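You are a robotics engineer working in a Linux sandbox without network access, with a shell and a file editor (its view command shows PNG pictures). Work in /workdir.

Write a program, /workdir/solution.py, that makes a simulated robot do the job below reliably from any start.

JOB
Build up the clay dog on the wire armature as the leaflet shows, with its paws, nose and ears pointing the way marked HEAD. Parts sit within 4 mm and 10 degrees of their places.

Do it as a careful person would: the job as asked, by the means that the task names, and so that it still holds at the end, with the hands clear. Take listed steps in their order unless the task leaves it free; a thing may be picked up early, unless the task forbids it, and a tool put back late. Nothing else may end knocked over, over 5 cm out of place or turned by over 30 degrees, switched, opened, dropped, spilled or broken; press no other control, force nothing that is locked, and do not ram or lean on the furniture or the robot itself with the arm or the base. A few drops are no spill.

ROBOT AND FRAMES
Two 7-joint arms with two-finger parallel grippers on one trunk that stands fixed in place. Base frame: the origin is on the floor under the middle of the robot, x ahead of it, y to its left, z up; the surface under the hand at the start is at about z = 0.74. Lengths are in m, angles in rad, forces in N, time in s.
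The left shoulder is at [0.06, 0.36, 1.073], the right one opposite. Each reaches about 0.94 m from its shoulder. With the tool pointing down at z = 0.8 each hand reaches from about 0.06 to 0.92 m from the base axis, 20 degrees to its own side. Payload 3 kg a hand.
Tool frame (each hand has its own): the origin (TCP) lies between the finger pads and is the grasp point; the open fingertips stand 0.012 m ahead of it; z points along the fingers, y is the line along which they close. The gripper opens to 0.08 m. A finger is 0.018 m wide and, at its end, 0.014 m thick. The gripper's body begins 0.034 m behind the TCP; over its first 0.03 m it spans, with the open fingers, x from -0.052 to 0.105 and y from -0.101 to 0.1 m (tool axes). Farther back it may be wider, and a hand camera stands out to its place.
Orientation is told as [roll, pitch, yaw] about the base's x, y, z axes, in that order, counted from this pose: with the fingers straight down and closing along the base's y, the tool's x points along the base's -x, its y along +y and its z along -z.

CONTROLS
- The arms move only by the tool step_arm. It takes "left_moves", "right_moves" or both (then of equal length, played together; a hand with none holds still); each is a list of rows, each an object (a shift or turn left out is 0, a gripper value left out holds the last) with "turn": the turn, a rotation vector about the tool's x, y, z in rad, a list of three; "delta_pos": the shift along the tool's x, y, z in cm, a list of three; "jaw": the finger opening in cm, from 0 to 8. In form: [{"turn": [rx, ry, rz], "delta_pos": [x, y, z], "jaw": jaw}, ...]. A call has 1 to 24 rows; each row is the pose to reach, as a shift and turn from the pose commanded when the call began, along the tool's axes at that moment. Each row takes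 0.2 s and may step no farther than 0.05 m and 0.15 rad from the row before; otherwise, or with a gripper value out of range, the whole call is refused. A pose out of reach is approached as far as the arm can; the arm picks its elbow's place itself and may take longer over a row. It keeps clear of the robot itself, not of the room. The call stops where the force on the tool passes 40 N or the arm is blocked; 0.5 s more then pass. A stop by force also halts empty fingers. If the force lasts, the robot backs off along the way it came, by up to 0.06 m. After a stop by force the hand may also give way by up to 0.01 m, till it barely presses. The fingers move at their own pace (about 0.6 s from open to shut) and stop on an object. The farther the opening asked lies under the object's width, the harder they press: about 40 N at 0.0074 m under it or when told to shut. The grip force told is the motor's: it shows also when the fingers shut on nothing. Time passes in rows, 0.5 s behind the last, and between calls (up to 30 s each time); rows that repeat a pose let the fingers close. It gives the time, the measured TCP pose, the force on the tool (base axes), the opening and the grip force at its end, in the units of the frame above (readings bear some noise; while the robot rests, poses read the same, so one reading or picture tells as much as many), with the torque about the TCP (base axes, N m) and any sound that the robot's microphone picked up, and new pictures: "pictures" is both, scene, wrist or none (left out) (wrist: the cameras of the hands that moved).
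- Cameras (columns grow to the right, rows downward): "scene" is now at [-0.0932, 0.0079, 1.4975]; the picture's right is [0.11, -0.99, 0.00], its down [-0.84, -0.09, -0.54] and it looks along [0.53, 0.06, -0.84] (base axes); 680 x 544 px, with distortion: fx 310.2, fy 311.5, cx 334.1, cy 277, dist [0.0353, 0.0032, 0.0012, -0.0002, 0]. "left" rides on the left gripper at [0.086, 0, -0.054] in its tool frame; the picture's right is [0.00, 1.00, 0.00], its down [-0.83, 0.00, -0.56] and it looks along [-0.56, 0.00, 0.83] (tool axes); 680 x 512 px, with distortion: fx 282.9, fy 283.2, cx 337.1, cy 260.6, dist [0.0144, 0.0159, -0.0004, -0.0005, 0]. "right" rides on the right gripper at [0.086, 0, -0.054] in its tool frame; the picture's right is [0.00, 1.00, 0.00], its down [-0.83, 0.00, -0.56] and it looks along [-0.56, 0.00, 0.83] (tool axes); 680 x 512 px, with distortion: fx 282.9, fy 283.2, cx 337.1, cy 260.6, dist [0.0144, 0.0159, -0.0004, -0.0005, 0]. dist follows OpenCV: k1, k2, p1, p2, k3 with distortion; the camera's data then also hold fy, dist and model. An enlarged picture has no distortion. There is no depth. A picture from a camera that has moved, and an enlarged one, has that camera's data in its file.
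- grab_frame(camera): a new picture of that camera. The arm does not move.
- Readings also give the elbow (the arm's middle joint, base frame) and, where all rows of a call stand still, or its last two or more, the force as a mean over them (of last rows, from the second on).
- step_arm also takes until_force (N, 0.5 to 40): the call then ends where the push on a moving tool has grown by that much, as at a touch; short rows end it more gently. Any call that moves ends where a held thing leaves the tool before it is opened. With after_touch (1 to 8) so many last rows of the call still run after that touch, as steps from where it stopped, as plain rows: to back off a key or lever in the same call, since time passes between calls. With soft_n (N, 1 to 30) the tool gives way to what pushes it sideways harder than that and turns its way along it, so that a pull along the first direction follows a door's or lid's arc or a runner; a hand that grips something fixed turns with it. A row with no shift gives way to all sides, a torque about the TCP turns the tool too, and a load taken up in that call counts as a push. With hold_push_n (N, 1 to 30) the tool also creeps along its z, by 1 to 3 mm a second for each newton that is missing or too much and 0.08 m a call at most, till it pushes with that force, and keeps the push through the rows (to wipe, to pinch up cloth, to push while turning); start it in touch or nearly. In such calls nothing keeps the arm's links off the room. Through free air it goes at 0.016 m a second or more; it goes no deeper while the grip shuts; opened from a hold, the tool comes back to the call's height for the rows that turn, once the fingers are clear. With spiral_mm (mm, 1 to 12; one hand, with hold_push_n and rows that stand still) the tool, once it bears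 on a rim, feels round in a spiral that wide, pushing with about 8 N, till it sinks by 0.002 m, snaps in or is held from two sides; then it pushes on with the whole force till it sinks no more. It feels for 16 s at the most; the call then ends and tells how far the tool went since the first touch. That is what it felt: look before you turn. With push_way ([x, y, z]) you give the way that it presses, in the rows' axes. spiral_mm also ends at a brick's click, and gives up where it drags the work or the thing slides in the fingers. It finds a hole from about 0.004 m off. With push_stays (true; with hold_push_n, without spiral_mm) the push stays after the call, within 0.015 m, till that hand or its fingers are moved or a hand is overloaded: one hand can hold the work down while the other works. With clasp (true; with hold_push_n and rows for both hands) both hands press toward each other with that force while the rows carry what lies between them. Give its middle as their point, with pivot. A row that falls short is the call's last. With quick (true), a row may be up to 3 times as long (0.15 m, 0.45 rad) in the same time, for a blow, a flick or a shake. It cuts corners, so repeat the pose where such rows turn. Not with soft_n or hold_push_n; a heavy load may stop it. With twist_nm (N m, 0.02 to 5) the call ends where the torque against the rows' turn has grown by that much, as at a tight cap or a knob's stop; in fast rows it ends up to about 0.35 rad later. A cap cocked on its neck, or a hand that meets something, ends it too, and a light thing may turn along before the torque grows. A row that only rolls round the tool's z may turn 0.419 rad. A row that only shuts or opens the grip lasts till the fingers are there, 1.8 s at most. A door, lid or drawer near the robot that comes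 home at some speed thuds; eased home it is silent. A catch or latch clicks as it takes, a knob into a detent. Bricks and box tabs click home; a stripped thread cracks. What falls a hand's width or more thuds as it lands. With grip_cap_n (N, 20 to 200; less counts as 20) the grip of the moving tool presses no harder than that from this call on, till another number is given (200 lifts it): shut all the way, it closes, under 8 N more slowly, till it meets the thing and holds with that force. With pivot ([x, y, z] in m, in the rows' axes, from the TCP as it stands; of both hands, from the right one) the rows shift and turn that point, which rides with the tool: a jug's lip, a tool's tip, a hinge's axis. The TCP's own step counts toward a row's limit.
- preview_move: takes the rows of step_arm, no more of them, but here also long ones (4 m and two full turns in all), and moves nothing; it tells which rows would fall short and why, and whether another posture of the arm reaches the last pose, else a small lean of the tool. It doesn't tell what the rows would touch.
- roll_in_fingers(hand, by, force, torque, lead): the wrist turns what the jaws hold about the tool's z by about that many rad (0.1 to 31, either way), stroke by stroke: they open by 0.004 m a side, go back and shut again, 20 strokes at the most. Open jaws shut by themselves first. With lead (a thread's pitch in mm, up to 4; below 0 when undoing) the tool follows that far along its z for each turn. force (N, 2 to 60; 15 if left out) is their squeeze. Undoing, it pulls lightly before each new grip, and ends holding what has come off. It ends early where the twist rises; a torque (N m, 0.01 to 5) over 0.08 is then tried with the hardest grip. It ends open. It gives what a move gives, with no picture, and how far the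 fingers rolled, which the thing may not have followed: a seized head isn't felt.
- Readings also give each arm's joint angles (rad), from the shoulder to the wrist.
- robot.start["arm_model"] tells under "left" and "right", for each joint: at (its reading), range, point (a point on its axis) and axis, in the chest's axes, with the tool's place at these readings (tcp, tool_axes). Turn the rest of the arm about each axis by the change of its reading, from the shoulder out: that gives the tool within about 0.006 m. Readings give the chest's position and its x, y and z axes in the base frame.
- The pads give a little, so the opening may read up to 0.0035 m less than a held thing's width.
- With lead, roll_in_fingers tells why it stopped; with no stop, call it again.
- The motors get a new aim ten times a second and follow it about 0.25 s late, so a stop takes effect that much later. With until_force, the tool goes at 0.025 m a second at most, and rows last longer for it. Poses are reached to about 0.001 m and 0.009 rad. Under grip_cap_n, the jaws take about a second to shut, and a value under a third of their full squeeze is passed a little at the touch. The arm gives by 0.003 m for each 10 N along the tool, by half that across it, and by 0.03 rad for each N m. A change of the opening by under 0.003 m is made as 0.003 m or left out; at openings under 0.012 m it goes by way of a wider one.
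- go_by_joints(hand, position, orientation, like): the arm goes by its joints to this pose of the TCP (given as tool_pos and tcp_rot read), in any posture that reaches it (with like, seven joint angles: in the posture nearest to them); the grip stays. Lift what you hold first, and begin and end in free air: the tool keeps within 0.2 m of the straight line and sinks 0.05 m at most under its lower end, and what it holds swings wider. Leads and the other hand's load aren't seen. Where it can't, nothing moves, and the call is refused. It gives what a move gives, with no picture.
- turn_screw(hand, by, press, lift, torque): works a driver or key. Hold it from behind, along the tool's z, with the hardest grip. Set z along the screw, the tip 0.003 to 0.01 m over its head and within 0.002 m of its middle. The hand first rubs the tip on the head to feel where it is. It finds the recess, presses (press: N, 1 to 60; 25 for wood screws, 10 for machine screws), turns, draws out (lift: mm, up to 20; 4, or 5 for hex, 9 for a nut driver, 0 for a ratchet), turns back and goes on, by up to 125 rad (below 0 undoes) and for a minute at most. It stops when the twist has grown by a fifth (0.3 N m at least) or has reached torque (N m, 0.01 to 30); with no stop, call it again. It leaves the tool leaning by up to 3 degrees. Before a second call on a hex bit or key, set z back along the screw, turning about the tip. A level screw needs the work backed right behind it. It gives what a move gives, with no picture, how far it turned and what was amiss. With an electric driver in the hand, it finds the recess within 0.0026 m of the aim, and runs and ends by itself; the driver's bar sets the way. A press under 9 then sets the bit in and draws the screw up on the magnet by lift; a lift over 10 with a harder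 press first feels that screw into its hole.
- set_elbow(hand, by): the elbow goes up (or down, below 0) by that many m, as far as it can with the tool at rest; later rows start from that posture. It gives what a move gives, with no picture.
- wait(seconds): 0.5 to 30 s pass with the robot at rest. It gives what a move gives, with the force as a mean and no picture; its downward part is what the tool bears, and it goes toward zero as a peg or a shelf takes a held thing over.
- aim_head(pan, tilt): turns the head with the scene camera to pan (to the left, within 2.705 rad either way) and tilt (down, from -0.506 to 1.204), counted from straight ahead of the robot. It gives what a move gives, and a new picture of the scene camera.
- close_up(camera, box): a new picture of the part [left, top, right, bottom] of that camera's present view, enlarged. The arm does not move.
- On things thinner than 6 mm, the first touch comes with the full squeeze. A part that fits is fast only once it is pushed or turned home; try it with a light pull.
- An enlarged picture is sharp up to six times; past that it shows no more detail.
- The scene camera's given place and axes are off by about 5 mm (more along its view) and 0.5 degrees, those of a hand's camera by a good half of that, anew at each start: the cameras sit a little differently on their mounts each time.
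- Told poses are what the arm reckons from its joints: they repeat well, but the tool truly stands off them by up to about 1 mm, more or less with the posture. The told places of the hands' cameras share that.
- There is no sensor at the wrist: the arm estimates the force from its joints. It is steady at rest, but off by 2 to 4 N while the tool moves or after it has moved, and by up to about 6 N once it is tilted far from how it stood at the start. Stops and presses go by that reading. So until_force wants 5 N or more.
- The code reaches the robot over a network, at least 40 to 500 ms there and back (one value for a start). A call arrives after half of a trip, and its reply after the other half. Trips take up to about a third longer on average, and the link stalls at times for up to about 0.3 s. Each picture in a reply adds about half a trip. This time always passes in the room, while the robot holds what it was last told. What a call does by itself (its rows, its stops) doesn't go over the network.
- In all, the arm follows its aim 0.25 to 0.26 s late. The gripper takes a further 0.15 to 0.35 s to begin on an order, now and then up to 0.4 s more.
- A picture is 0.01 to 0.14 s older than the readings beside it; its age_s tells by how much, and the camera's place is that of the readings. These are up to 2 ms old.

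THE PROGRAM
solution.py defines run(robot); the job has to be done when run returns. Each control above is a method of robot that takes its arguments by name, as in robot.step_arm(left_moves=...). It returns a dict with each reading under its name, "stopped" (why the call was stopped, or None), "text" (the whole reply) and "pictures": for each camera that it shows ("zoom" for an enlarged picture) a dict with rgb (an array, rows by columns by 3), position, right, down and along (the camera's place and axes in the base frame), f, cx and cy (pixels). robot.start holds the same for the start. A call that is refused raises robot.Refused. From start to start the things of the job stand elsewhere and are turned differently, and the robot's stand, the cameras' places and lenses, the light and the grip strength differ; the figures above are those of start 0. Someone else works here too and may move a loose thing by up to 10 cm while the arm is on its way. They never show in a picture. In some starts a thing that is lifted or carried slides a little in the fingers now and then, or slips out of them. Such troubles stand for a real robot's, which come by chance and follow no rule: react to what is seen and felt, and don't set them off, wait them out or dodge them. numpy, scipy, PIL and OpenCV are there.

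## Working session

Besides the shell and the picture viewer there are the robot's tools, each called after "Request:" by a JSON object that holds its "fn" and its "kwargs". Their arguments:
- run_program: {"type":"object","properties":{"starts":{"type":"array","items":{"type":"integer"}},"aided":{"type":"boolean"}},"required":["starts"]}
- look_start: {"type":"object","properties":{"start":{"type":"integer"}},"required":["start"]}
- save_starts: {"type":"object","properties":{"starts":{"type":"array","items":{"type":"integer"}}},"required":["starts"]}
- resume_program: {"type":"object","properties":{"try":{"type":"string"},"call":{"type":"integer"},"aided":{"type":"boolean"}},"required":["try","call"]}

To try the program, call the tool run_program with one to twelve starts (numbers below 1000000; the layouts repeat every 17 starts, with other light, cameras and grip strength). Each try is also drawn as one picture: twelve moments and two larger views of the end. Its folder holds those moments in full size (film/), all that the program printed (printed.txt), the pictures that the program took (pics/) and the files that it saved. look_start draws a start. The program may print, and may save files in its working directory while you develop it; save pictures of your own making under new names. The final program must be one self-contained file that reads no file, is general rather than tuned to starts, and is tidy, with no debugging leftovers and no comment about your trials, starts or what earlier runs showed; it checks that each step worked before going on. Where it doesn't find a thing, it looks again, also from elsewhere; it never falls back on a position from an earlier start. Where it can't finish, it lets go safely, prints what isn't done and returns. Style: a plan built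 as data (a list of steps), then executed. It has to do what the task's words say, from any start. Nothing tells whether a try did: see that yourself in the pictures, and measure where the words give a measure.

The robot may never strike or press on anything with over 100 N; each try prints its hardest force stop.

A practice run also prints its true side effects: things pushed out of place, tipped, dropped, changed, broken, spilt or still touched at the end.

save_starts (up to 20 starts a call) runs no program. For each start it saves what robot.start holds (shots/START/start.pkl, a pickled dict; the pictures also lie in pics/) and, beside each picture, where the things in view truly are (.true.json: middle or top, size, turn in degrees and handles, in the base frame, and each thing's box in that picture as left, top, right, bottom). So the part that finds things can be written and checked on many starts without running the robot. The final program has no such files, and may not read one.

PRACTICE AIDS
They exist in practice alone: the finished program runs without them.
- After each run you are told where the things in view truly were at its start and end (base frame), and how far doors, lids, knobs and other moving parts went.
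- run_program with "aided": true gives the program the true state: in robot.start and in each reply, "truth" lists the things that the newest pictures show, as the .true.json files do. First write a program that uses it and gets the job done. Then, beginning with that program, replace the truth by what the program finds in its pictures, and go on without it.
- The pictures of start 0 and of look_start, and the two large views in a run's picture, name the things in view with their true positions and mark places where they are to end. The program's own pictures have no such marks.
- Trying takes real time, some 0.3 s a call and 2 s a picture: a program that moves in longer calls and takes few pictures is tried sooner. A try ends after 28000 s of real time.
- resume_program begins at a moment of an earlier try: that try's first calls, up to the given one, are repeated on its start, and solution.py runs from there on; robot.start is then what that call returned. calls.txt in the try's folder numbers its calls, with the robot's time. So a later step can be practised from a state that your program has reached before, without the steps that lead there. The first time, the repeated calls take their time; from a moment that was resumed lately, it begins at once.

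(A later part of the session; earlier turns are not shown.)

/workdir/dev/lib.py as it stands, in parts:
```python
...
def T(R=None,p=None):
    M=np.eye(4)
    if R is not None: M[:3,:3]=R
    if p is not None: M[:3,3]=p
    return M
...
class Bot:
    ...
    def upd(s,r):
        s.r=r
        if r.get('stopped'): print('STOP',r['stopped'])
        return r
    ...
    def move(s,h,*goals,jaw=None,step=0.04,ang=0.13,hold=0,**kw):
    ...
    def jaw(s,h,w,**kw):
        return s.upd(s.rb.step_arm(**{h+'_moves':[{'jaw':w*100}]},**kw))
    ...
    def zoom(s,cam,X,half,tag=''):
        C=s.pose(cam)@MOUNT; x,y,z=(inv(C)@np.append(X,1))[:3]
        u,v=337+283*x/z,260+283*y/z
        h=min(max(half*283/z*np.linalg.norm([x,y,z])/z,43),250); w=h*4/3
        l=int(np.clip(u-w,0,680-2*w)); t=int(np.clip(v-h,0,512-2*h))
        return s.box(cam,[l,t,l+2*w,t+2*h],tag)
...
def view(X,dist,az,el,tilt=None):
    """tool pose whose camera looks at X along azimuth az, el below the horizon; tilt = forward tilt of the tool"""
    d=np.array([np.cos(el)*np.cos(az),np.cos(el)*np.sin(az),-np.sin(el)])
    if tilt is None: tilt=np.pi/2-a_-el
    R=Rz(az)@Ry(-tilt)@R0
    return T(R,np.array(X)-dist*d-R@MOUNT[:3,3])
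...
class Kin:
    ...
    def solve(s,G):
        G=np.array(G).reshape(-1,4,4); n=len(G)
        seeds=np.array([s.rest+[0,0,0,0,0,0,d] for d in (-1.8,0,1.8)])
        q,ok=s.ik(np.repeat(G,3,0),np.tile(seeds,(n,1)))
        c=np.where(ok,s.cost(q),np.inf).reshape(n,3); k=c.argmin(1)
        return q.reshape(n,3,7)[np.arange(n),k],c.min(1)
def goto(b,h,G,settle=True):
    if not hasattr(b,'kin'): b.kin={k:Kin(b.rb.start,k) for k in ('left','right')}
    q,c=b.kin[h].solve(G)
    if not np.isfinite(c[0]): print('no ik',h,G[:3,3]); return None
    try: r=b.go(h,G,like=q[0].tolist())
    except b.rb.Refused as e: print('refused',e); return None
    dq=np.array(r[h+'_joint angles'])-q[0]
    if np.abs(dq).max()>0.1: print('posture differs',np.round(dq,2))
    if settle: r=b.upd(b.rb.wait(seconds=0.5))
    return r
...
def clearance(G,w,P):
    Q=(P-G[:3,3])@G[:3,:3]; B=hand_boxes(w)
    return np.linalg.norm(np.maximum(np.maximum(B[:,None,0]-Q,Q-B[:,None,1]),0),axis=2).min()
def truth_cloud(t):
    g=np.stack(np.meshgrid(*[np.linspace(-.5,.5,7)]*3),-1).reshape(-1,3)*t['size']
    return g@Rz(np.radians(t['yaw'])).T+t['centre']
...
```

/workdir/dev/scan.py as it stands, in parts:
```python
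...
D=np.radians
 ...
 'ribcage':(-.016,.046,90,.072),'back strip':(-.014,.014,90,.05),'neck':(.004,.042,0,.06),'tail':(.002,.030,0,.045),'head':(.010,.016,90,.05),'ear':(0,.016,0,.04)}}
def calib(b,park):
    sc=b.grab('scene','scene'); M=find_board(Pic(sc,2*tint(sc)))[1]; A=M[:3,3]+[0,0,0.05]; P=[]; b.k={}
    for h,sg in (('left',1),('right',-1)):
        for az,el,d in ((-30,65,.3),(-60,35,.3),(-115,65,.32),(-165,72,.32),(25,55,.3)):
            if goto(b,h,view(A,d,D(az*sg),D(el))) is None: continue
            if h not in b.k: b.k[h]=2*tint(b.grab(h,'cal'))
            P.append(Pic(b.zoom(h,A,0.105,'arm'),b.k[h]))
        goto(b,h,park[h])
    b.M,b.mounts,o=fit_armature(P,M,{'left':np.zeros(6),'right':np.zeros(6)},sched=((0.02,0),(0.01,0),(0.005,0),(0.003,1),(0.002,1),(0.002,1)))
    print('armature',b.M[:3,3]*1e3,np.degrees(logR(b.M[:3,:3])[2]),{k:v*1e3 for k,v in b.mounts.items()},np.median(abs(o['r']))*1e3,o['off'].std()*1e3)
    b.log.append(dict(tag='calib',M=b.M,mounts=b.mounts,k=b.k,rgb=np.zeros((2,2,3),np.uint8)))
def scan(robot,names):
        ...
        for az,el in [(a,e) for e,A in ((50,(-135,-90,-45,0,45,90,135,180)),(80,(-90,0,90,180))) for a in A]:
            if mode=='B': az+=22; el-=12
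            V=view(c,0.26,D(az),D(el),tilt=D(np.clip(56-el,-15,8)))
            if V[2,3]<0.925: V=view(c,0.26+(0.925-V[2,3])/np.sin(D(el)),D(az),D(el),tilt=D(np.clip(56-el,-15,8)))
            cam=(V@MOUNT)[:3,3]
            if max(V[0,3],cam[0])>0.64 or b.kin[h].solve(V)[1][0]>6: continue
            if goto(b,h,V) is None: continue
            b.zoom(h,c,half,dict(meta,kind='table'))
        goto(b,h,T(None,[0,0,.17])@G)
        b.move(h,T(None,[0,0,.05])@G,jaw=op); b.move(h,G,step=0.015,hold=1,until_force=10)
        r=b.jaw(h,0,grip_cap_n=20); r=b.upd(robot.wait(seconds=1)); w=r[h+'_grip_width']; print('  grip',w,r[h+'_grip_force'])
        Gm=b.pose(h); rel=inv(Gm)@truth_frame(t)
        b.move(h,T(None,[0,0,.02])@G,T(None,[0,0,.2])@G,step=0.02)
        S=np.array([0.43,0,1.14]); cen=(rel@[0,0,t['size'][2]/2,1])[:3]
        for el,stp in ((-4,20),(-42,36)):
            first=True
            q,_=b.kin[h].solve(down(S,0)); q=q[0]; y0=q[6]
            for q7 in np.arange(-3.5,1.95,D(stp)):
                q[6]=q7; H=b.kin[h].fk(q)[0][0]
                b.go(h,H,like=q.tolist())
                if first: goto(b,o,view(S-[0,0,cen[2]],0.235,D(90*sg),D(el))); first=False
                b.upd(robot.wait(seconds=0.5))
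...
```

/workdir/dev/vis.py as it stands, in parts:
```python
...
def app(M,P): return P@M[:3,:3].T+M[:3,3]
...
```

Request:
{"fn": "run_program", "kwargs": {"starts": [6,23,40,1], "aided": true}}

```text
start 6: the program ran to its end; ended at 272 s after 159 calls; force stops 0; side effects: none; picture: runs/009_start6/film.png
truly, at the start (base frame, m): clay front paw middle [0.228, -0.145, 0.766], turned -37.0 degrees; clay front paw middle [0.315, 0.356, 0.766], turned -8.0 degrees; clay hind paw middle [0.477, -0.347, 0.779], turned 63.0 degrees; clay hind paw middle [0.412, -0.385, 0.779], turned -33.0 degrees; clay upper foreleg middle [0.557, 0.138, 0.776], turned -94.0 degrees; clay upper foreleg middle [0.233, 0.063, 0.764], turned 54.0 degrees; clay thigh middle [0.36, -0.434, 0.765], turned 75.0 degrees; clay thigh middle [0.423, -0.466, 0.765], turned -94.0 degrees; clay breast middle [0.458, 0.149, 0.788], turned -92.0 degrees; clay rump middle [0.601, -0.086, 0.771], turned 38.0 degrees; clay ribcage middle [0.622, -0.288, 0.773], turned 147.0 degrees; clay back strip middle [0.553, -0.401, 0.76], turned 8.0 degrees; clay neck middle [0.42, 0.285, 0.782], turned -73.0 degrees; clay tail middle [0.307, -0.365, 0.782], turned 77.0 degrees; clay head middle [0.328, -0.041, 0.759], turned 79.0 degrees; clay ear middle [0.493, 0.266, 0.767], turned -9.0 degrees
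truly, at the end (base frame, m): clay front paw middle [0.228, -0.145, 0.766], turned -37.0 degrees; clay front paw middle [0.315, 0.356, 0.766], turned -8.0 degrees; clay hind paw middle [0.477, -0.347, 0.779], turned 63.0 degrees; clay hind paw middle [0.412, -0.385, 0.779], turned -33.0 degrees; clay upper foreleg middle [0.557, 0.138, 0.776], turned -94.0 degrees; clay upper foreleg middle [0.233, 0.063, 0.764], turned 54.0 degrees; clay thigh middle [0.36, -0.434, 0.765], turned 75.0 degrees; clay thigh middle [0.422, -0.468, 0.765], turned -94.0 degrees; clay breast middle [0.459, 0.149, 0.788], turned -91.0 degrees; clay rump middle [0.601, -0.087, 0.771], turned 38.0 degrees; clay ribcage middle [0.623, -0.289, 0.773], turned 147.0 degrees; clay back strip middle [0.553, -0.401, 0.76], turned 8.0 degrees; clay neck middle [0.419, 0.298, 0.782], turned -79.0 degrees; clay tail middle [0.308, -0.364, 0.782], turned 77.0 degrees; clay head middle [0.328, -0.041, 0.759], turned 79.0 degrees; clay ear middle [0.493, 0.266, 0.767], turned -9.0 degrees
1, 0, 19] y0 t1 |up dz=71 w=47.3 g=18 fz=-1.2 [1, 0, 71] y0 t0 |up dz=140 w=47.3 g=18 fz=-1.3 [0, 0, 140] y0 t0 |end dz=200 w=72.3 g=0 fz=0.5 [1, -1, 0] y0 t0
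posture differs [-0.1   0.    0.1  -0.   -0.01 -0.    0.01]
headA left  |pre dz=49 w=60.1 g=0 fz=-1.6 [0, 0, 0] y0 t0 |dn dz=0 w=60.1 g=0 fz=-1.0 [0, 0, 0] y0 t0 |grip dz=0 w=35.1 g=19 fz=-0.9 [0, 0, 0] y0 t0 |up dz=19 w=35.1 g=19 fz=-1.4 [0, 0, 19] y0 t0 |up dz=70 w=35.1 g=19 fz=-1.6 [0, -1, 70] y0 t0 |up dz=140 w=35.1 g=20 fz=-0.6 [-1, 1, 140] y0 t0 |end dz=200 w=60.1 g=0 fz=-1.5 [0, 0, 0] y0 t0
thighB right  |pre dz=49 w=62.1 g=0 fz=1.3 [0, 0, 0] y0 t0 |dn dz=0 w=62.1 g=0 fz=1.8 [0, 0, 0] y0 t0 |grip dz=0 w=39.8 g=18 fz=1.9 [0, 0, 0] y0 t1 |up dz=19 w=39.8 g=18 fz=0.9 [-1, 0, 19] y-1 t1 |up dz=71 w=39.8 g=18 fz=-1.0 [0, 0, 71] y0 t1 |up dz=139 w=39.8 g=19 fz=-0.3 [-2, 0, 139] y0 t1 |end dz=199 w=61.9 g=0 fz=-0.3 [-1, -2, 0] y0 t0
breastA right  |pre dz=51 w=74.9 g=0 fz=-0.2 [0, 0, 0] y0 t0 |dn dz=-0 w=74.9 g=0 fz=1.2 [0, 0, 0] y0 t0 |grip dz=0 w=49.4 g=19 fz=1.0 [0, 0, 0] y0 t0 |up dz=19 w=49.4 g=19 fz=-2.2 [0, 0, 20] y0 t1 |up dz=70 w=49.4 g=19 fz=-0.6 [1, 0, 70] y0 t1 |up dz=140 w=49.4 g=20 fz=-0.2 [0, -1, 140] y0 t1 |end dz=200 w=75.4 g=0 fz=-0.9 [0, -1, 0] y1 t0
rumpA right  |pre dz=50 w=75.4 g=0 fz=0.7 [0, 0, 0] y0 t0 |dn dz=-1 w=75.4 g=0 fz=2.1 [0, 0, 0] y0 t0 |grip dz=-1 w=48.6 g=19 fz=2.3 [0, 1, 0] y0 t0 |up dz=20 w=48.6 g=19 fz=-0.5 [0, 0, 21] y-1 t0 |up dz=70 w=48.6 g=19 fz=-1.8 [1, 0, 70] y-1 t0 |up dz=140 w=48.6 g=20 fz=-1.6 [0, -1, 141] y-1 t0 |end dz=200 w=75.4 g=0 fz=0.2 [0, 0, 0] y-1 t0
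STOP stopped in row 1 (right hand): the held thing left the tool; the commanded pose is now the measured one
neckA right  |pre dz=50 w=57.7 g=0 fz=0.7 [0, 0, 0] y0 t0 |dn dz=0 w=54.6 g=0 fz=0.1 [0, 0, 0] y0 t0 |grip dz=-0 w=31.2 g=18 fz=0.7 [-1, 0, 0] y1 t0 |up dz=20 w=32.2 g=0 fz=-0.1 [0, 0, 14] y0 t17 |up dz=26 w=25.7 g=0 fz=-0.5 [-1, 13, 0] y-6 t0 |end dz=199 w=54.9 g=0 fz=0.5 [-1, 13, 0] y-6 t0
STOP stopped in row 3 (left hand): the force on the tool changed by as much as was asked; the commanded pose now lies on the row's line, as far along as the tool got
tailA left  |pre dz=50 w=42.1 g=0 fz=-1.3 [0, 0, 0] y0 t0 |dn dz=0 w=39.0 g=0 fz=-0.4 [0, 0, 0] y0 t0 |grip dz=0 w=13.3 g=20 fz=-1.6 [-1, 0, 0] y-1 t3 |up dz=20 w=13.3 g=20 fz=-0.7 [-1, 1, 20] y-1 t4 |up dz=70 w=13.3 g=20 fz=-0.5 [0, 0, 70] y0 t3 |up dz=141 w=13.3 g=20 fz=-0.4 [-1, 1, 141] y0 t3 |end dz=200 w=40.3 g=0 fz=-2.0 [1, 1, 0] y0 t0

start 23: the program ran to its end; ended at 272 s after 165 calls; force stops 0; side effects: none; picture: runs/009_start23/film.png
truly, at the start (base frame, m): clay front paw middle [0.228, -0.145, 0.766], turned -37.0 degrees; clay front paw middle [0.315, 0.356, 0.766], turned -8.0 degrees; clay hind paw middle [0.477, -0.347, 0.779], turned 63.0 degrees; clay hind paw middle [0.412, -0.385, 0.779], turned -33.0 degrees; clay upper foreleg middle [0.557, 0.138, 0.776], turned -94.0 degrees; clay upper foreleg middle [0.233, 0.063, 0.764], turned 54.0 degrees; clay thigh middle [0.36, -0.434, 0.765], turned 75.0 degrees; clay thigh middle [0.423, -0.466, 0.765], turned -94.0 degrees; clay breast middle [0.458, 0.149, 0.788], turned -92.0 degrees; clay rump middle [0.601, -0.086, 0.771], turned 38.0 degrees; clay ribcage middle [0.622, -0.288, 0.773], turned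 147.0 degrees; clay back strip middle [0.553, -0.401, 0.76], turned 8.0 degrees; clay neck middle [0.42, 0.285, 0.782], turned -73.0 degrees; clay tail middle [0.307, -0.365, 0.782], turned 77.0 degrees; clay head middle [0.328, -0.041, 0.759], turned 79.0 degrees; clay ear middle [0.493, 0.266, 0.767], turned -9.0 degrees
truly, at the end (base frame, m): clay front paw middle [0.228, -0.145, 0.766], turned -37.0 degrees; clay front paw middle [0.315, 0.356, 0.766], turned -8.0 degrees; clay hind paw middle [0.477, -0.347, 0.779], turned 63.0 degrees; clay hind paw middle [0.412, -0.385, 0.779], turned -33.0 degrees; clay upper foreleg middle [0.557, 0.138, 0.776], turned -94.0 degrees; clay upper foreleg middle [0.233, 0.063, 0.764], turned 54.0 degrees; clay thigh middle [0.36, -0.434, 0.765], turned 75.0 degrees; clay thigh middle [0.423, -0.468, 0.765], turned -94.0 degrees; clay breast middle [0.459, 0.147, 0.788], turned -93.0 degrees; clay rump middle [0.599, -0.086, 0.771], turned 38.0 degrees; clay ribcage middle [0.622, -0.288, 0.773], turned 147.0 degrees; clay back strip middle [0.553, -0.401, 0.76], turned 8.0 degrees; clay neck middle [0.42, 0.286, 0.782], turned -74.0 degrees; clay tail middle [0.307, -0.366, 0.782], turned 77.0 degrees; clay head middle [0.328, -0.042, 0.759], turned 78.0 degrees; clay ear middle [0.493, 0.266, 0.767], turned -9.0 degrees
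 w=71.8 g=0 fz=0.6 [0, 0, 0] y0 t0 |grip dz=-1 w=47.1 g=22 fz=0.1 [0, 0, 0] y0 t0 |up dz=20 w=47.1 g=22 fz=-3.2 [0, 1, 20] y0 t1 |up dz=71 w=47.1 g=22 fz=-3.0 [0, 0, 72] y1 t1 |up dz=140 w=47.1 g=22 fz=-2.1 [0, 0, 140] y0 t1 |end dz=200 w=72.1 g=0 fz=-1.1 [0, 0, 0] y0 t0
headA left  |pre dz=50 w=60.0 g=0 fz=-0.5 [0, 0, 0] y0 t0 |dn dz=0 w=60.0 g=0 fz=0.9 [0, 0, 0] y0 t0 |grip dz=0 w=35.1 g=22 fz=1.0 [0, 0, 0] y-1 t0 |up dz=20 w=35.1 g=22 fz=-1.8 [-1, -1, 19] y-1 t1 |up dz=69 w=35.1 g=22 fz=-0.6 [0, 0, 69] y-1 t0 |up dz=140 w=35.1 g=22 fz=-1.5 [-1, -1, 140] y-1 t0 |end dz=200 w=60.0 g=0 fz=-2.4 [0, -1, 0] y-1 t0
thighB right  |pre dz=50 w=62.1 g=0 fz=1.0 [0, 0, 0] y0 t0 |dn dz=0 w=62.1 g=0 fz=0.5 [0, 0, 0] y0 t0 |grip dz=0 w=40.0 g=22 fz=0.5 [0, 0, 0] y0 t1 |up dz=19 w=40.0 g=22 fz=-2.3 [-1, 0, 19] y0 t1 |up dz=70 w=40.0 g=22 fz=-1.4 [-1, 0, 70] y0 t1 |up dz=141 w=40.0 g=22 fz=-0.9 [0, 0, 140] y0 t1 |end dz=199 w=62.0 g=0 fz=-0.3 [-1, -1, 0] y0 t0
breastA right  |pre dz=50 w=75.0 g=0 fz=0.4 [0, 0, 0] y0 t0 |dn dz=0 w=75.0 g=0 fz=-0.2 [0, 0, 0] y0 t0 |grip dz=0 w=49.3 g=22 fz=-0.6 [0, 0, 0] y0 t0 |up dz=20 w=49.3 g=22 fz=-2.2 [0, -2, 20] y0 t1 |up dz=70 w=49.3 g=22 fz=-2.5 [0, 0, 70] y0 t0 |up dz=140 w=49.3 g=22 fz=-2.5 [-1, -1, 140] y0 t0 |end dz=200 w=75.4 g=0 fz=0.4 [0, -1, 0] y0 t0
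STOP stopped in row 4 (right hand): the force on the tool changed by as much as was asked; the commanded pose now lies on the row's line, as far along as the tool got
rumpA right  |pre dz=50 w=75.4 g=0 fz=-1.0 [0, 0, 0] y0 t0 |dn dz=0 w=75.4 g=0 fz=-0.8 [0, 0, 0] y0 t0 |grip dz=0 w=48.2 g=22 fz=-0.7 [-1, 0, 0] y0 t0 |up dz=20 w=47.9 g=21 fz=-1.9 [-1, -2, 19] y0 t2 |up dz=70 w=47.9 g=21 fz=-0.4 [-1, 0, 69] y0 t3 |up dz=140 w=47.9 g=21 fz=-1.1 [-2, -1, 139] y0 t3 |end dz=200 w=74.6 g=0 fz=0.0 [-1, -1, 0] y0 t0
neckA right  |pre dz=50 w=54.6 g=0 fz=-0.2 [0, 0, 0] y0 t0 |dn dz=-0 w=54.6 g=0 fz=0.5 [0, 0, 0] y0 t0 |grip dz=-0 w=31.5 g=22 fz=0.8 [0, 0, 0] y0 t1 |up dz=20 w=31.5 g=22 fz=-2.4 [0, 0, 21] y0 t1 |up dz=70 w=31.5 g=22 fz=-0.2 [0, 0, 71] y0 t1 |up dz=140 w=31.5 g=22 fz=-2.1 [-1, 1, 140] y0 t1 |end dz=200 w=55.5 g=0 fz=-0.7 [0, 1, 0] y-1 t0
tailA left  |pre dz=51 w=40.0 g=0 fz=0.0 [0, 0, 0] y0 t0 |dn dz=-0 w=40.0 g=0 fz=0.6 [0, 0, 0] y0 t0 |grip dz=-1 w=13.3 g=22 fz=0.9 [0, 0, 0] y0 t0 |up dz=20 w=13.3 g=22 fz=-2.1 [0, 0, 21] y0 t0 |up dz=70 w=13.3 g=22 fz=-0.1 [0, 0, 72] y0 t0 |up dz=140 w=13.3 g=22 fz=-0.7 [0, 0, 142] y1 t0 |end dz=200 w=40.3 g=0 fz=-1.5 [0, -1, 0] y0 t0

start 40: the program ran to its end; ended at 298 s after 165 calls; force stops 0; side effects: none; picture: runs/009_start40/film.png
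truly, at the start (base frame, m): clay front paw middle [0.228, -0.145, 0.766], turned -37.0 degrees; clay front paw middle [0.315, 0.356, 0.766], turned -8.0 degrees; clay hind paw middle [0.477, -0.347, 0.779], turned 63.0 degrees; clay hind paw middle [0.412, -0.385, 0.779], turned -33.0 degrees; clay upper foreleg middle [0.557, 0.138, 0.776], turned -94.0 degrees; clay upper foreleg middle [0.233, 0.063, 0.764], turned 54.0 degrees; clay thigh middle [0.36, -0.434, 0.765], turned 75.0 degrees; clay thigh middle [0.423, -0.466, 0.765], turned -94.0 degrees; clay breast middle [0.458, 0.149, 0.788], turned -92.0 degrees; clay rump middle [0.601, -0.086, 0.771], turned 38.0 degrees; clay ribcage middle [0.622, -0.288, 0.773], turned 147.0 degrees; clay back strip middle [0.553, -0.401, 0.76], turned 8.0 degrees; clay neck middle [0.42, 0.285, 0.782], turned -73.0 degrees; clay tail middle [0.307, -0.365, 0.782], turned 77.0 degrees; clay head middle [0.328, -0.041, 0.759], turned 79.0 degrees; clay ear middle [0.493, 0.266, 0.767], turned -9.0 degrees
truly, at the end (base frame, m): clay front paw middle [0.228, -0.145, 0.766], turned -37.0 degrees; clay front paw middle [0.315, 0.356, 0.766], turned -8.0 degrees; clay hind paw middle [0.477, -0.347, 0.779], turned 63.0 degrees; clay hind paw middle [0.412, -0.385, 0.779], turned -33.0 degrees; clay upper foreleg middle [0.557, 0.138, 0.776], turned -94.0 degrees; clay upper foreleg middle [0.233, 0.063, 0.764], turned 54.0 degrees; clay thigh middle [0.36, -0.434, 0.765], turned 75.0 degrees; clay thigh middle [0.423, -0.468, 0.765], turned -93.0 degrees; clay breast middle [0.458, 0.147, 0.788], turned -92.0 degrees; clay rump middle [0.6, -0.088, 0.771], turned 39.0 degrees; clay ribcage middle [0.623, -0.288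, 0.773], turned 147.0 degrees; clay back strip middle [0.553, -0.401, 0.76], turned 8.0 degrees; clay neck middle [0.42, 0.285, 0.782], turned -72.0 degrees; clay tail middle [0.307, -0.365, 0.782], turned 77.0 degrees; clay head middle [0.327, -0.042, 0.759], turned 78.0 degrees; clay ear middle [0.493, 0.266, 0.767], turned -9.0 degrees
71] y0 t0 |up dz=140 w=54.5 g=40 fz=-1.0 [-1, -1, 141] y0 t0 |end dz=200 w=77.5 g=0 fz=-0.3 [-1, -1, 0] y0 t0
ribcageA right  |pre dz=50 w=71.6 g=0 fz=0.8 [0, 0, 0] y0 t0 |dn dz=0 w=71.6 g=0 fz=1.5 [0, 0, 0] y0 t0 |grip dz=0 w=46.7 g=40 fz=1.2 [0, 0, 0] y0 t1 |up dz=20 w=46.7 g=40 fz=-0.8 [0, -1, 20] y0 t1 |up dz=70 w=46.7 g=40 fz=-0.9 [0, 0, 70] y0 t1 |up dz=140 w=46.7 g=40 fz=-0.5 [1, 0, 140] y0 t1 |end dz=200 w=71.8 g=0 fz=0.6 [1, 0, 0] y0 t0
headA left  |pre dz=50 w=59.9 g=0 fz=1.2 [0, 0, 0] y0 t0 |dn dz=0 w=59.9 g=0 fz=1.9 [0, 0, 0] y0 t0 |grip dz=0 w=34.8 g=40 fz=1.9 [0, 0, 0] y-1 t0 |up dz=20 w=34.8 g=40 fz=-1.0 [-1, -2, 20] y-1 t0 |up dz=70 w=34.8 g=40 fz=-1.3 [-1, -1, 70] y-1 t0 |up dz=139 w=34.8 g=40 fz=0.1 [-1, 0, 140] y-1 t1 |end dz=200 w=59.9 g=0 fz=-0.1 [-1, -1, 0] y-1 t0
thighB right  |pre dz=50 w=61.8 g=0 fz=0.1 [0, 0, 0] y0 t0 |dn dz=1 w=61.8 g=0 fz=1.2 [0, 0, 0] y0 t0 |grip dz=0 w=39.4 g=39 fz=1.1 [0, -1, 0] y0 t2 |up dz=20 w=39.4 g=40 fz=-0.7 [-1, 0, 20] y0 t1 |up dz=70 w=39.4 g=40 fz=0.9 [-1, 0, 70] y0 t1 |up dz=141 w=39.4 g=40 fz=-0.7 [-1, -1, 140] y0 t1 |end dz=200 w=62.4 g=0 fz=0.2 [-1, -1, 0] y0 t0
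breastA right  |pre dz=50 w=75.3 g=0 fz=0.4 [0, 0, 0] y0 t0 |dn dz=-0 w=75.3 g=0 fz=3.0 [0, 0, 0] y0 t0 |grip dz=-0 w=49.1 g=40 fz=0.9 [0, 0, 0] y0 t0 |up dz=20 w=49.1 g=40 fz=-1.8 [0, 0, 20] y0 t0 |up dz=70 w=49.1 g=40 fz=-0.5 [-1, -1, 70] y0 t1 |up dz=140 w=49.1 g=40 fz=-1.4 [0, -1, 140] y0 t0 |end dz=200 w=75.1 g=0 fz=0.6 [0, -1, 0] y1 t0
rumpA right  |pre dz=50 w=75.1 g=0 fz=0.8 [0, 0, 0] y0 t0 |dn dz=-0 w=75.1 g=0 fz=1.5 [0, 0, 0] y0 t0 |grip dz=0 w=48.1 g=40 fz=2.8 [-1, 1, 0] y1 t0 |up dz=19 w=47.5 g=37 fz=-1.6 [-1, -1, 18] y0 t4 |up dz=70 w=47.5 g=38 fz=0.6 [0, -1, 69] y0 t4 |up dz=140 w=47.5 g=38 fz=-1.8 [0, 0, 139] y1 t4 |end dz=201 w=75.3 g=0 fz=1.1 [0, -1, 0] y1 t0
neckA right  |pre dz=51 w=55.4 g=0 fz=1.4 [0, 0, 0] y0 t0 |dn dz=-1 w=55.4 g=0 fz=1.6 [0, 0, 0] y0 t0 |grip dz=-0 w=31.1 g=40 fz=1.7 [0, 0, 0] y0 t0 |up dz=20 w=31.1 g=40 fz=-0.1 [-1, 0, 20] y1 t0 |up dz=69 w=31.1 g=40 fz=-0.6 [0, 1, 70] y1 t1 |up dz=141 w=31.1 g=40 fz=0.0 [-1, 1, 141] y1 t0 |end dz=200 w=55.1 g=0 fz=0.3 [0, 0, 0] y1 t0
tailA left  |pre dz=50 w=40.0 g=0 fz=1.1 [0, 0, 0] y0 t0 |dn dz=0 w=40.0 g=0 fz=1.8 [0, 0, 0] y0 t0 |grip dz=0 w=12.7 g=40 fz=1.8 [1, 0, 0] y0 t0 |up dz=19 w=12.7 g=40 fz=0.1 [-1, 1, 19] y0 t0 |up dz=71 w=12.7 g=40 fz=-2.2 [1, 1, 71] y0 t1 |up dz=140 w=12.7 g=40 fz=-1.2 [0, 0, 140] y0 t1 |end dz=200 w=39.7 g=0 fz=-1.5 [0, 0, 0] y0 t0

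start 1: the program ran to its end; ended at 267 s after 162 calls; force stops 0; side effects: none; picture: runs/009_start1/film.png
truly, at the start (base frame, m): clay front paw middle [0.303, 0.361, 0.766], turned -6.0 degrees; clay front paw middle [0.368, 0.061, 0.766], turned 87.0 degrees; clay hind paw middle [0.606, -0.345, 0.779], turned 128.0 degrees; clay hind paw middle [0.557, -0.411, 0.767], turned 89.0 degrees; clay upper foreleg middle [0.615, -0.006, 0.764], turned 75.0 degrees; clay upper foreleg middle [0.501, 0.414, 0.75], turned 33.0 degrees; clay thigh middle [0.659, -0.248, 0.765], turned 81.0 degrees; clay thigh middle [0.422, -0.426, 0.765], turned -86.0 degrees; clay breast middle [0.617, 0.119, 0.776], turned -123.0 degrees; clay rump middle [0.564, -0.197, 0.783], turned -118.0 degrees; clay ribcage middle [0.357, -0.066, 0.773], turned -116.0 degrees; clay back strip middle [0.649, -0.099, 0.748], turned -114.0 degrees; clay neck middle [0.665, 0.267, 0.77], turned -171.0 degrees; clay tail middle [0.28, -0.21, 0.77], turned -152.0 degrees; clay head middle [0.413, 0.407, 0.759], turned -1.0 degrees; clay ear middle [0.3, 0.197, 0.755], turned 73.0 degrees
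truly, at the end (base frame, m): clay front paw middle [0.303, 0.361, 0.766], turned -6.0 degrees; clay front paw middle [0.368, 0.061, 0.766], turned 87.0 degrees; clay hind paw middle [0.606, -0.345, 0.779], turned 128.0 degrees; clay hind paw middle [0.557, -0.411, 0.767], turned 89.0 degrees; clay upper foreleg middle [0.615, -0.006, 0.764], turned 75.0 degrees; clay upper foreleg middle [0.53, 0.435, 0.75], turned 102.0 degrees; clay thigh middle [0.659, -0.248, 0.765], turned 81.0 degrees; clay thigh middle [0.42, -0.433, 0.765], turned -86.0 degrees; clay breast middle [0.615, 0.118, 0.776], turned -122.0 degrees; clay rump middle [0.564, -0.195, 0.783], turned -119.0 degrees; clay ribcage middle [0.356, -0.066, 0.773], turned -116.0 degrees; clay back strip middle [0.649, -0.099, 0.748], turned -114.0 degrees; clay neck middle [0.665, 0.267, 0.77], turned -171.0 degrees; clay tail middle [0.279, -0.21, 0.77], turned -152.0 degrees; clay head middle [0.471, 0.426, 0.759], turned -49.0 degrees; clay ear middle [0.301, 0.197, 0.755], turned 74.0 degrees
47.1 g=30 fz=1.1 [0, 0, 0] y0 t0 |up dz=19 w=47.1 g=30 fz=-0.3 [-1, 1, 19] y0 t0 |up dz=71 w=47.1 g=30 fz=-1.3 [0, 0, 71] y1 t0 |up dz=139 w=47.1 g=30 fz=-1.8 [0, 0, 139] y0 t0 |end dz=200 w=71.8 g=0 fz=0.7 [-1, 0, 0] y0 t0
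STOP stopped in row 3 (left hand): the held thing left the tool; the commanded pose is now the measured one
headA left  |pre dz=50 w=60.0 g=0 fz=1.9 [0, 0, 0] y0 t0 |dn dz=2 w=60.0 g=0 fz=7.5 [0, 0, 0] y0 t0 |grip dz=2 w=34.6 g=30 fz=7.6 [-1, 0, 0] y-2 t0 |up dz=17 w=34.6 g=30 fz=0.2 [-1, 1, 15] y-1 t0 |up dz=70 w=0.0 g=23 fz=0.1 [57, 17, 1] y-45 t6 |end dz=200 w=60.0 g=0 fz=1.3 [58, 19, 0] y-48 t0
STOP stopped in row 4 (right hand): the force on the tool changed by as much as was asked; the commanded pose now lies on the row's line, as far along as the tool got
thighB right  |pre dz=50 w=62.3 g=0 fz=-0.6 [0, 0, 0] y0 t0 |dn dz=-0 w=62.3 g=0 fz=1.2 [0, 0, 0] y0 t0 |grip dz=-0 w=40.3 g=30 fz=1.1 [0, 0, 0] y0 t0 |up dz=20 w=40.3 g=30 fz=-2.5 [-1, 0, 20] y0 t1 |up dz=71 w=40.3 g=31 fz=-2.1 [0, 0, 71] y0 t0 |up dz=139 w=40.3 g=30 fz=-1.7 [0, -1, 140] y0 t0 |end dz=200 w=61.6 g=0 fz=-1.5 [-1, -4, 0] y1 t0
breastA left  |pre dz=50 w=75.2 g=0 fz=2.0 [0, 0, 0] y0 t0 |dn dz=0 w=75.2 g=0 fz=1.3 [0, 0, 0] y0 t0 |grip dz=0 w=49.0 g=30 fz=1.3 [0, 0, 0] y0 t0 |up dz=19 w=49.0 g=30 fz=-0.2 [-1, 0, 19] y0 t0 |up dz=70 w=49.0 g=30 fz=-0.6 [0, 0, 70] y0 t0 |up dz=141 w=49.0 g=30 fz=-0.9 [0, 0, 141] y0 t0 |end dz=200 w=75.2 g=0 fz=0.7 [-1, 0, 0] y0 t0
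rumpA right  |pre dz=49 w=74.5 g=0 fz=1.0 [0, 0, 0] y0 t0 |dn dz=1 w=74.5 g=0 fz=-0.2 [0, 0, 0] y0 t0 |grip dz=1 w=47.9 g=30 fz=1.1 [0, 0, 0] y0 t0 |up dz=19 w=47.9 g=30 fz=-2.8 [0, -1, 18] y0 t1 |up dz=70 w=47.9 g=30 fz=-3.5 [0, -1, 69] y0 t0 |up dz=141 w=47.9 g=30 fz=-2.1 [-1, 0, 139] y0 t0 |end dz=200 w=74.9 g=0 fz=-0.4 [0, 0, 0] y0 t0
earA right  |pre dz=52 w=39.5 g=0 fz=-1.7 [0, 0, 0] y0 t0 |dn dz=-1 w=39.5 g=0 fz=-0.2 [0, 0, 0] y0 t0 |grip dz=-1 w=13.7 g=30 fz=0.4 [1, 0, 0] y1 t0 |up dz=19 w=13.7 g=30 fz=-1.5 [1, -1, 20] y1 t0 |up dz=70 w=13.7 g=30 fz=-0.8 [0, 1, 70] y1 t0 |up dz=141 w=13.7 g=30 fz=-1.4 [1, 0, 141] y1 t0 |end dz=201 w=39.5 g=0 fz=-1.6 [1, 0, 0] y1 t0
tailA left  |pre dz=49 w=40.3 g=0 fz=1.8 [0, 0, 0] y0 t0 |dn dz=1 w=40.3 g=0 fz=0.9 [0, 0, 0] y0 t0 |grip dz=1 w=12.9 g=30 fz=1.1 [0, 0, 0] y0 t0 |up dz=19 w=12.9 g=30 fz=-0.2 [-1, 0, 18] y-1 t0 |up dz=72 w=12.9 g=30 fz=-0.1 [-1, 0, 71] y0 t1 |up dz=139 w=12.9 g=30 fz=0.8 [-2, -1, 138] y-1 t0 |end dz=200 w=39.9 g=0 fz=1.6 [-1, 0, 0] y0 t0
```

```bash
cd /workdir; for s in 6 23 40 1; do echo == $s; python3 - <<EOF
import re
for l in open('runs/009_start$s/printed.txt'):
    if '|' in l:
        p=l.split('|'); print(p[0],' '.join(re.search(r'w=(\S+) g=(\S+)',x).group(0) for x in p[3:4]), p[-2][:70]) if 'dz=13' not in p[-2] and 'dz=14' not in p[-2] or 'w=0' in p[-2] else print(p[0].split()[0],re.search(r'g=(\S+)',p[3]).group(1),end='; ')
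print()
EOF
done
```

```text
== 6
thighA 20; breastB right   w=60.6 g=20 up dz=21 w=42.4 g=0 fz=0.4 [1, 1, 0] y0 t0 
rumpB 20; ribcageA 18; headA 19; thighB 18; breastA 19; rumpA 19; neckA right   w=31.2 g=18 up dz=26 w=25.7 g=0 fz=-0.5 [-1, 13, 0] y-6 t0 
tailA 20; 
== 23
thighA 22; breastB 22; rumpB 22; ribcageA 22; headA 22; thighB 22; breastA 22; rumpA 22; neckA 22; tailA 22; 
== 40
thighA 40; breastB 40; rumpB 40; ribcageA 40; headA 40; thighB 39; breastA 40; rumpA 40; neckA 40; tailA 40; 
== 1
thighA 30; breastB 30; rumpB 30; ribcageA 30; headA left   w=34.6 g=30 up dz=70 w=0.0 g=23 fz=0.1 [57, 17, 1] y-45 t6 
thighB 30; breastA 30; rumpA 30; earA 30; tailA 30; 
```

```bash
cd /workdir
python3 - <<'EOF'
s=open('/workdir/dev/scan.py').read()
s=s.replace("def calib(","GR['C']={'ear':(0,.032,90,.03),'tail':(-.005,.058,90,.035)}\ndef calib(")
s=s.replace("""        S=np.array([0.43,0,1.14])""","""        if b.r[h+'_grip_width']<0.002 or b.r['stopped']:
            print('lost'); b.jaw(h,0.08); b.move(h,T(None,[0,0,.2])@G); goto(b,h,park[h]); continue
        S=np.array([0.43,0,1.14])""")
s=s.replace("""        goto(b,h,T(None,[0,0,.17])@G)
        b.move(h,T(None,[0,0,.05])@G,jaw=op); b.move(h,G,step=0.015,hold=1,until_force=10)
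        r=""","""        if mode=='C':
            cloud=np.vstack([truth_cloud(u) for u in tr]+[app(b.M,np.stack(np.meshgrid(np.linspace(-.125,.125,20),np.linspace(-.055,.055,8),np.linspace(0,.14,10)),-1).reshape(-1,3))])
            for hh in (o,h):
                for el,d in ((22,0.2),(40,0.17)):
                    for az in range(-180,180,30):
                        V=view(c,d,D(az+el),D(el),tilt=D(np.clip(45-el,-15,15)))
                        if V[0,3]>0.64 or b.kin[hh].solve([V,T(None,[0,0,.15])@V])[1].max()>5 or clearance(V,0.08,cloud)<0.012: continue
                        if goto(b,hh,T(None,[0,0,.15])@V,False) is None: continue
                        b.move(hh,V,hold=2); b.zoom(hh,c,half,dict(meta,kind='table')); b.move(hh,T(None,[0,0,.15])@V)
                goto(b,hh,park[hh])
                if hh==o: pass
        goto(b,h,T(None,[0,0,.17])@G)
        b.move(h,T(None,[0,0,.05])@G,jaw=op); b.move(h,G,step=0.015,hold=1,until_force=10)
        r=""")
s=s.replace("        if mode=='C':\n","        if mode=='C':\n            goto(b,h,park[h])\n")
open('/workdir/dev/scan.py','w').write(s)
s=open('/workdir/dev/lib.py').read()
s=s.replace("print('no ik',h,G[:3,3]); ","").replace("print('refused',e); ","").replace("np.abs(dq).max()>0.1","np.abs(dq).max()>0.4").replace("print('STOP',r['stopped'])","print('STOP',r['stopped'][11:75])")
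open('/workdir/dev/lib.py','w').write(s)
EOF
cat > solution.py <<'EOF'
import sys; sys.path.insert(0,'/workdir/dev')
from scan import *
def run(robot):
    f=robot.start['pictures']['scene']['f']
    jobs={285.3:['thighA','thighB','ribcageA','ribcageB','rumpB'],265.5:['headA','headB','back stripA','breastB','tailC'],300.5:['earC','tailC']}
    scan(robot,jobs[f])
EOF
```

```text
(no output)
```

Request:
{"fn": "run_program", "kwargs": {"starts": [23,40,1], "aided": true}}

```text
start 23: the program ran to its end; ended at 704 s after 532 calls; force stops 0; side effects: none; picture: runs/010_start23/film.png
truly, at the start (base frame, m): clay front paw middle [0.228, -0.145, 0.766], turned -37.0 degrees; clay front paw middle [0.315, 0.356, 0.766], turned -8.0 degrees; clay hind paw middle [0.477, -0.347, 0.779], turned 63.0 degrees; clay hind paw middle [0.412, -0.385, 0.779], turned -33.0 degrees; clay upper foreleg middle [0.557, 0.138, 0.776], turned -94.0 degrees; clay upper foreleg middle [0.233, 0.063, 0.764], turned 54.0 degrees; clay thigh middle [0.36, -0.434, 0.765], turned 75.0 degrees; clay thigh middle [0.423, -0.466, 0.765], turned -94.0 degrees; clay breast middle [0.458, 0.149, 0.788], turned -92.0 degrees; clay rump middle [0.601, -0.086, 0.771], turned 38.0 degrees; clay ribcage middle [0.622, -0.288, 0.773], turned 147.0 degrees; clay back strip middle [0.553, -0.401, 0.76], turned 8.0 degrees; clay neck middle [0.42, 0.285, 0.782], turned -73.0 degrees; clay tail middle [0.307, -0.365, 0.782], turned 77.0 degrees; clay head middle [0.328, -0.041, 0.759], turned 79.0 degrees; clay ear middle [0.493, 0.266, 0.767], turned -9.0 degrees
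truly, at the end (base frame, m): clay front paw middle [0.228, -0.145, 0.766], turned -37.0 degrees; clay front paw middle [0.315, 0.356, 0.766], turned -8.0 degrees; clay hind paw middle [0.477, -0.347, 0.779], turned 63.0 degrees; clay hind paw middle [0.412, -0.385, 0.779], turned -33.0 degrees; clay upper foreleg middle [0.557, 0.138, 0.776], turned -94.0 degrees; clay upper foreleg middle [0.233, 0.063, 0.764], turned 54.0 degrees; clay thigh middle [0.36, -0.434, 0.765], turned 75.0 degrees; clay thigh middle [0.423, -0.468, 0.765], turned -93.0 degrees; clay breast middle [0.458, 0.149, 0.788], turned -92.0 degrees; clay rump middle [0.6, -0.086, 0.771], turned 38.0 degrees; clay ribcage middle [0.622, -0.288, 0.773], turned 148.0 degrees; clay back strip middle [0.553, -0.401, 0.76], turned 8.0 degrees; clay neck middle [0.42, 0.285, 0.782], turned -73.0 degrees; clay tail middle [0.307, -0.365, 0.782], turned 77.0 degrees; clay head middle [0.328, -0.041, 0.759], turned 79.0 degrees; clay ear middle [0.493, 0.266, 0.767], turned -9.0 degrees
armature [449.82 -49.76 768.  ] 89.82868532879695 {'left': array([-2.  , -0.69,  4.4 ,  0.91,  2.46,  0.68]), 'right': array([ 1.85, -3.57, -3.61, -0.65, -0.72,  4.01])} 0.10053902310398072 0.1797330975655761
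thigh right 2.9 0.0068
  grip 0.0239 22.0
  grip after 0.0239
thigh right 3.0 0.0052
  grip 0.0407 21.7
  grip after 0.0401
ribcage right -1.6 0.0412
  grip 0.0471 21.5
  grip after 0.0471
ribcage right -1.6 0.0474
  grip 0.0423 22.3
STOP row 3 (right hand): the held thing left the tool; the commanded 
lost
rump right -1.7 0.0886
  grip 0.0548 22.4
  grip after 0.0548
real time 707.2889468669891

start 40: the program ran to its end; ended at 1063 s after 698 calls; force stops 0; side effects: none; picture: runs/010_start40/film.png
truly, at the start (base frame, m): clay front paw middle [0.228, -0.145, 0.766], turned -37.0 degrees; clay front paw middle [0.315, 0.356, 0.766], turned -8.0 degrees; clay hind paw middle [0.477, -0.347, 0.779], turned 63.0 degrees; clay hind paw middle [0.412, -0.385, 0.779], turned -33.0 degrees; clay upper foreleg middle [0.557, 0.138, 0.776], turned -94.0 degrees; clay upper foreleg middle [0.233, 0.063, 0.764], turned 54.0 degrees; clay thigh middle [0.36, -0.434, 0.765], turned 75.0 degrees; clay thigh middle [0.423, -0.466, 0.765], turned -94.0 degrees; clay breast middle [0.458, 0.149, 0.788], turned -92.0 degrees; clay rump middle [0.601, -0.086, 0.771], turned 38.0 degrees; clay ribcage middle [0.622, -0.288, 0.773], turned 147.0 degrees; clay back strip middle [0.553, -0.401, 0.76], turned 8.0 degrees; clay neck middle [0.42, 0.285, 0.782], turned -73.0 degrees; clay tail middle [0.307, -0.365, 0.782], turned 77.0 degrees; clay head middle [0.328, -0.041, 0.759], turned 79.0 degrees; clay ear middle [0.493, 0.266, 0.767], turned -9.0 degrees
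truly, at the end (base frame, m): clay front paw middle [0.228, -0.145, 0.766], turned -37.0 degrees; clay front paw middle [0.315, 0.356, 0.766], turned -8.0 degrees; clay hind paw middle [0.477, -0.347, 0.779], turned 63.0 degrees; clay hind paw middle [0.412, -0.385, 0.779], turned -33.0 degrees; clay upper foreleg middle [0.557, 0.138, 0.776], turned -94.0 degrees; clay upper foreleg middle [0.233, 0.063, 0.764], turned 54.0 degrees; clay thigh middle [0.36, -0.434, 0.765], turned 75.0 degrees; clay thigh middle [0.423, -0.466, 0.765], turned -94.0 degrees; clay breast middle [0.458, 0.149, 0.788], turned -92.0 degrees; clay rump middle [0.601, -0.086, 0.771], turned 38.0 degrees; clay ribcage middle [0.622, -0.288, 0.773], turned 147.0 degrees; clay back strip middle [0.553, -0.4, 0.76], turned 9.0 degrees; clay neck middle [0.42, 0.285, 0.782], turned -73.0 degrees; clay tail middle [0.308, -0.366, 0.782], turned 75.0 degrees; clay head middle [0.329, -0.038, 0.759], turned 79.0 degrees; clay ear middle [0.493, 0.266, 0.767], turned -9.0 degrees
armature [449.93 -50.34 769.82] 89.73845369228768 {'left': array([ 3.73, -0.85, -0.43,  0.57, -0.1 , -4.4 ]), 'right': array([-1.83,  1.65,  6.3 ,  6.09,  3.28,  5.38])} 0.09631687625835661 0.4023202076585767
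head left -0.3 0.0298
  grip 0.0351 17.1
  grip after 0.0351
head left -0.5 0.0545
  grip 0.023 18.4
  grip after 0.0224
back strip right -0.1 0.013
  grip 0.0259 18.4
  grip after 0.0259
breast right -1.5 0.0242
  grip 0.061 18.6
  grip after 0.061
tail left -1.4 0.037
  grip 0.0067 32.1
  grip after 0.0065
real time 1018.297613620758

start 1: the program ran to its end; ended at 698 s after 471 calls; force stops 0; side effects: none; picture: runs/010_start1/film.png
truly, at the start (base frame, m): clay front paw middle [0.303, 0.361, 0.766], turned -6.0 degrees; clay front paw middle [0.368, 0.061, 0.766], turned 87.0 degrees; clay hind paw middle [0.606, -0.345, 0.779], turned 128.0 degrees; clay hind paw middle [0.557, -0.411, 0.767], turned 89.0 degrees; clay upper foreleg middle [0.615, -0.006, 0.764], turned 75.0 degrees; clay upper foreleg middle [0.501, 0.414, 0.75], turned 33.0 degrees; clay thigh middle [0.659, -0.248, 0.765], turned 81.0 degrees; clay thigh middle [0.422, -0.426, 0.765], turned -86.0 degrees; clay breast middle [0.617, 0.119, 0.776], turned -123.0 degrees; clay rump middle [0.564, -0.197, 0.783], turned -118.0 degrees; clay ribcage middle [0.357, -0.066, 0.773], turned -116.0 degrees; clay back strip middle [0.649, -0.099, 0.748], turned -114.0 degrees; clay neck middle [0.665, 0.267, 0.77], turned -171.0 degrees; clay tail middle [0.28, -0.21, 0.77], turned -152.0 degrees; clay head middle [0.413, 0.407, 0.759], turned -1.0 degrees; clay ear middle [0.3, 0.197, 0.755], turned 73.0 degrees
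truly, at the end (base frame, m): clay front paw middle [0.303, 0.361, 0.766], turned -6.0 degrees; clay front paw middle [0.368, 0.061, 0.766], turned 87.0 degrees; clay hind paw middle [0.606, -0.345, 0.779], turned 128.0 degrees; clay hind paw middle [0.557, -0.411, 0.767], turned 89.0 degrees; clay upper foreleg middle [0.615, -0.006, 0.764], turned 75.0 degrees; clay upper foreleg middle [0.501, 0.414, 0.75], turned 33.0 degrees; clay thigh middle [0.659, -0.248, 0.765], turned 81.0 degrees; clay thigh middle [0.422, -0.426, 0.765], turned -86.0 degrees; clay breast middle [0.617, 0.119, 0.776], turned -123.0 degrees; clay rump middle [0.564, -0.197, 0.783], turned -118.0 degrees; clay ribcage middle [0.357, -0.066, 0.773], turned -116.0 degrees; clay back strip middle [0.649, -0.099, 0.748], turned -114.0 degrees; clay neck middle [0.665, 0.267, 0.77], turned -171.0 degrees; clay tail middle [0.28, -0.208, 0.77], turned -152.0 degrees; clay head middle [0.413, 0.407, 0.759], turned -1.0 degrees; clay ear middle [0.3, 0.197, 0.755], turned 83.0 degrees
armature [500.43  -0.02 769.5 ] 89.97224035340042 {'left': array([-0.71, -2.22,  3.05,  2.19, -2.82,  4.33]), 'right': array([-2.22,  0.53,  4.27, -1.17, -1.32,  0.35])} 0.08952051732554096 0.6484656675365768
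ear right -1.5 0.0749
  grip 0.0072 19.5
  grip after 0.0068
tail left -1.5 0.0567
  grip 0.0068 23.9
  grip after 0.0057
STOP row 3 (left hand): the force on the tool changed by as much as w
real time 578.7206614017487
```

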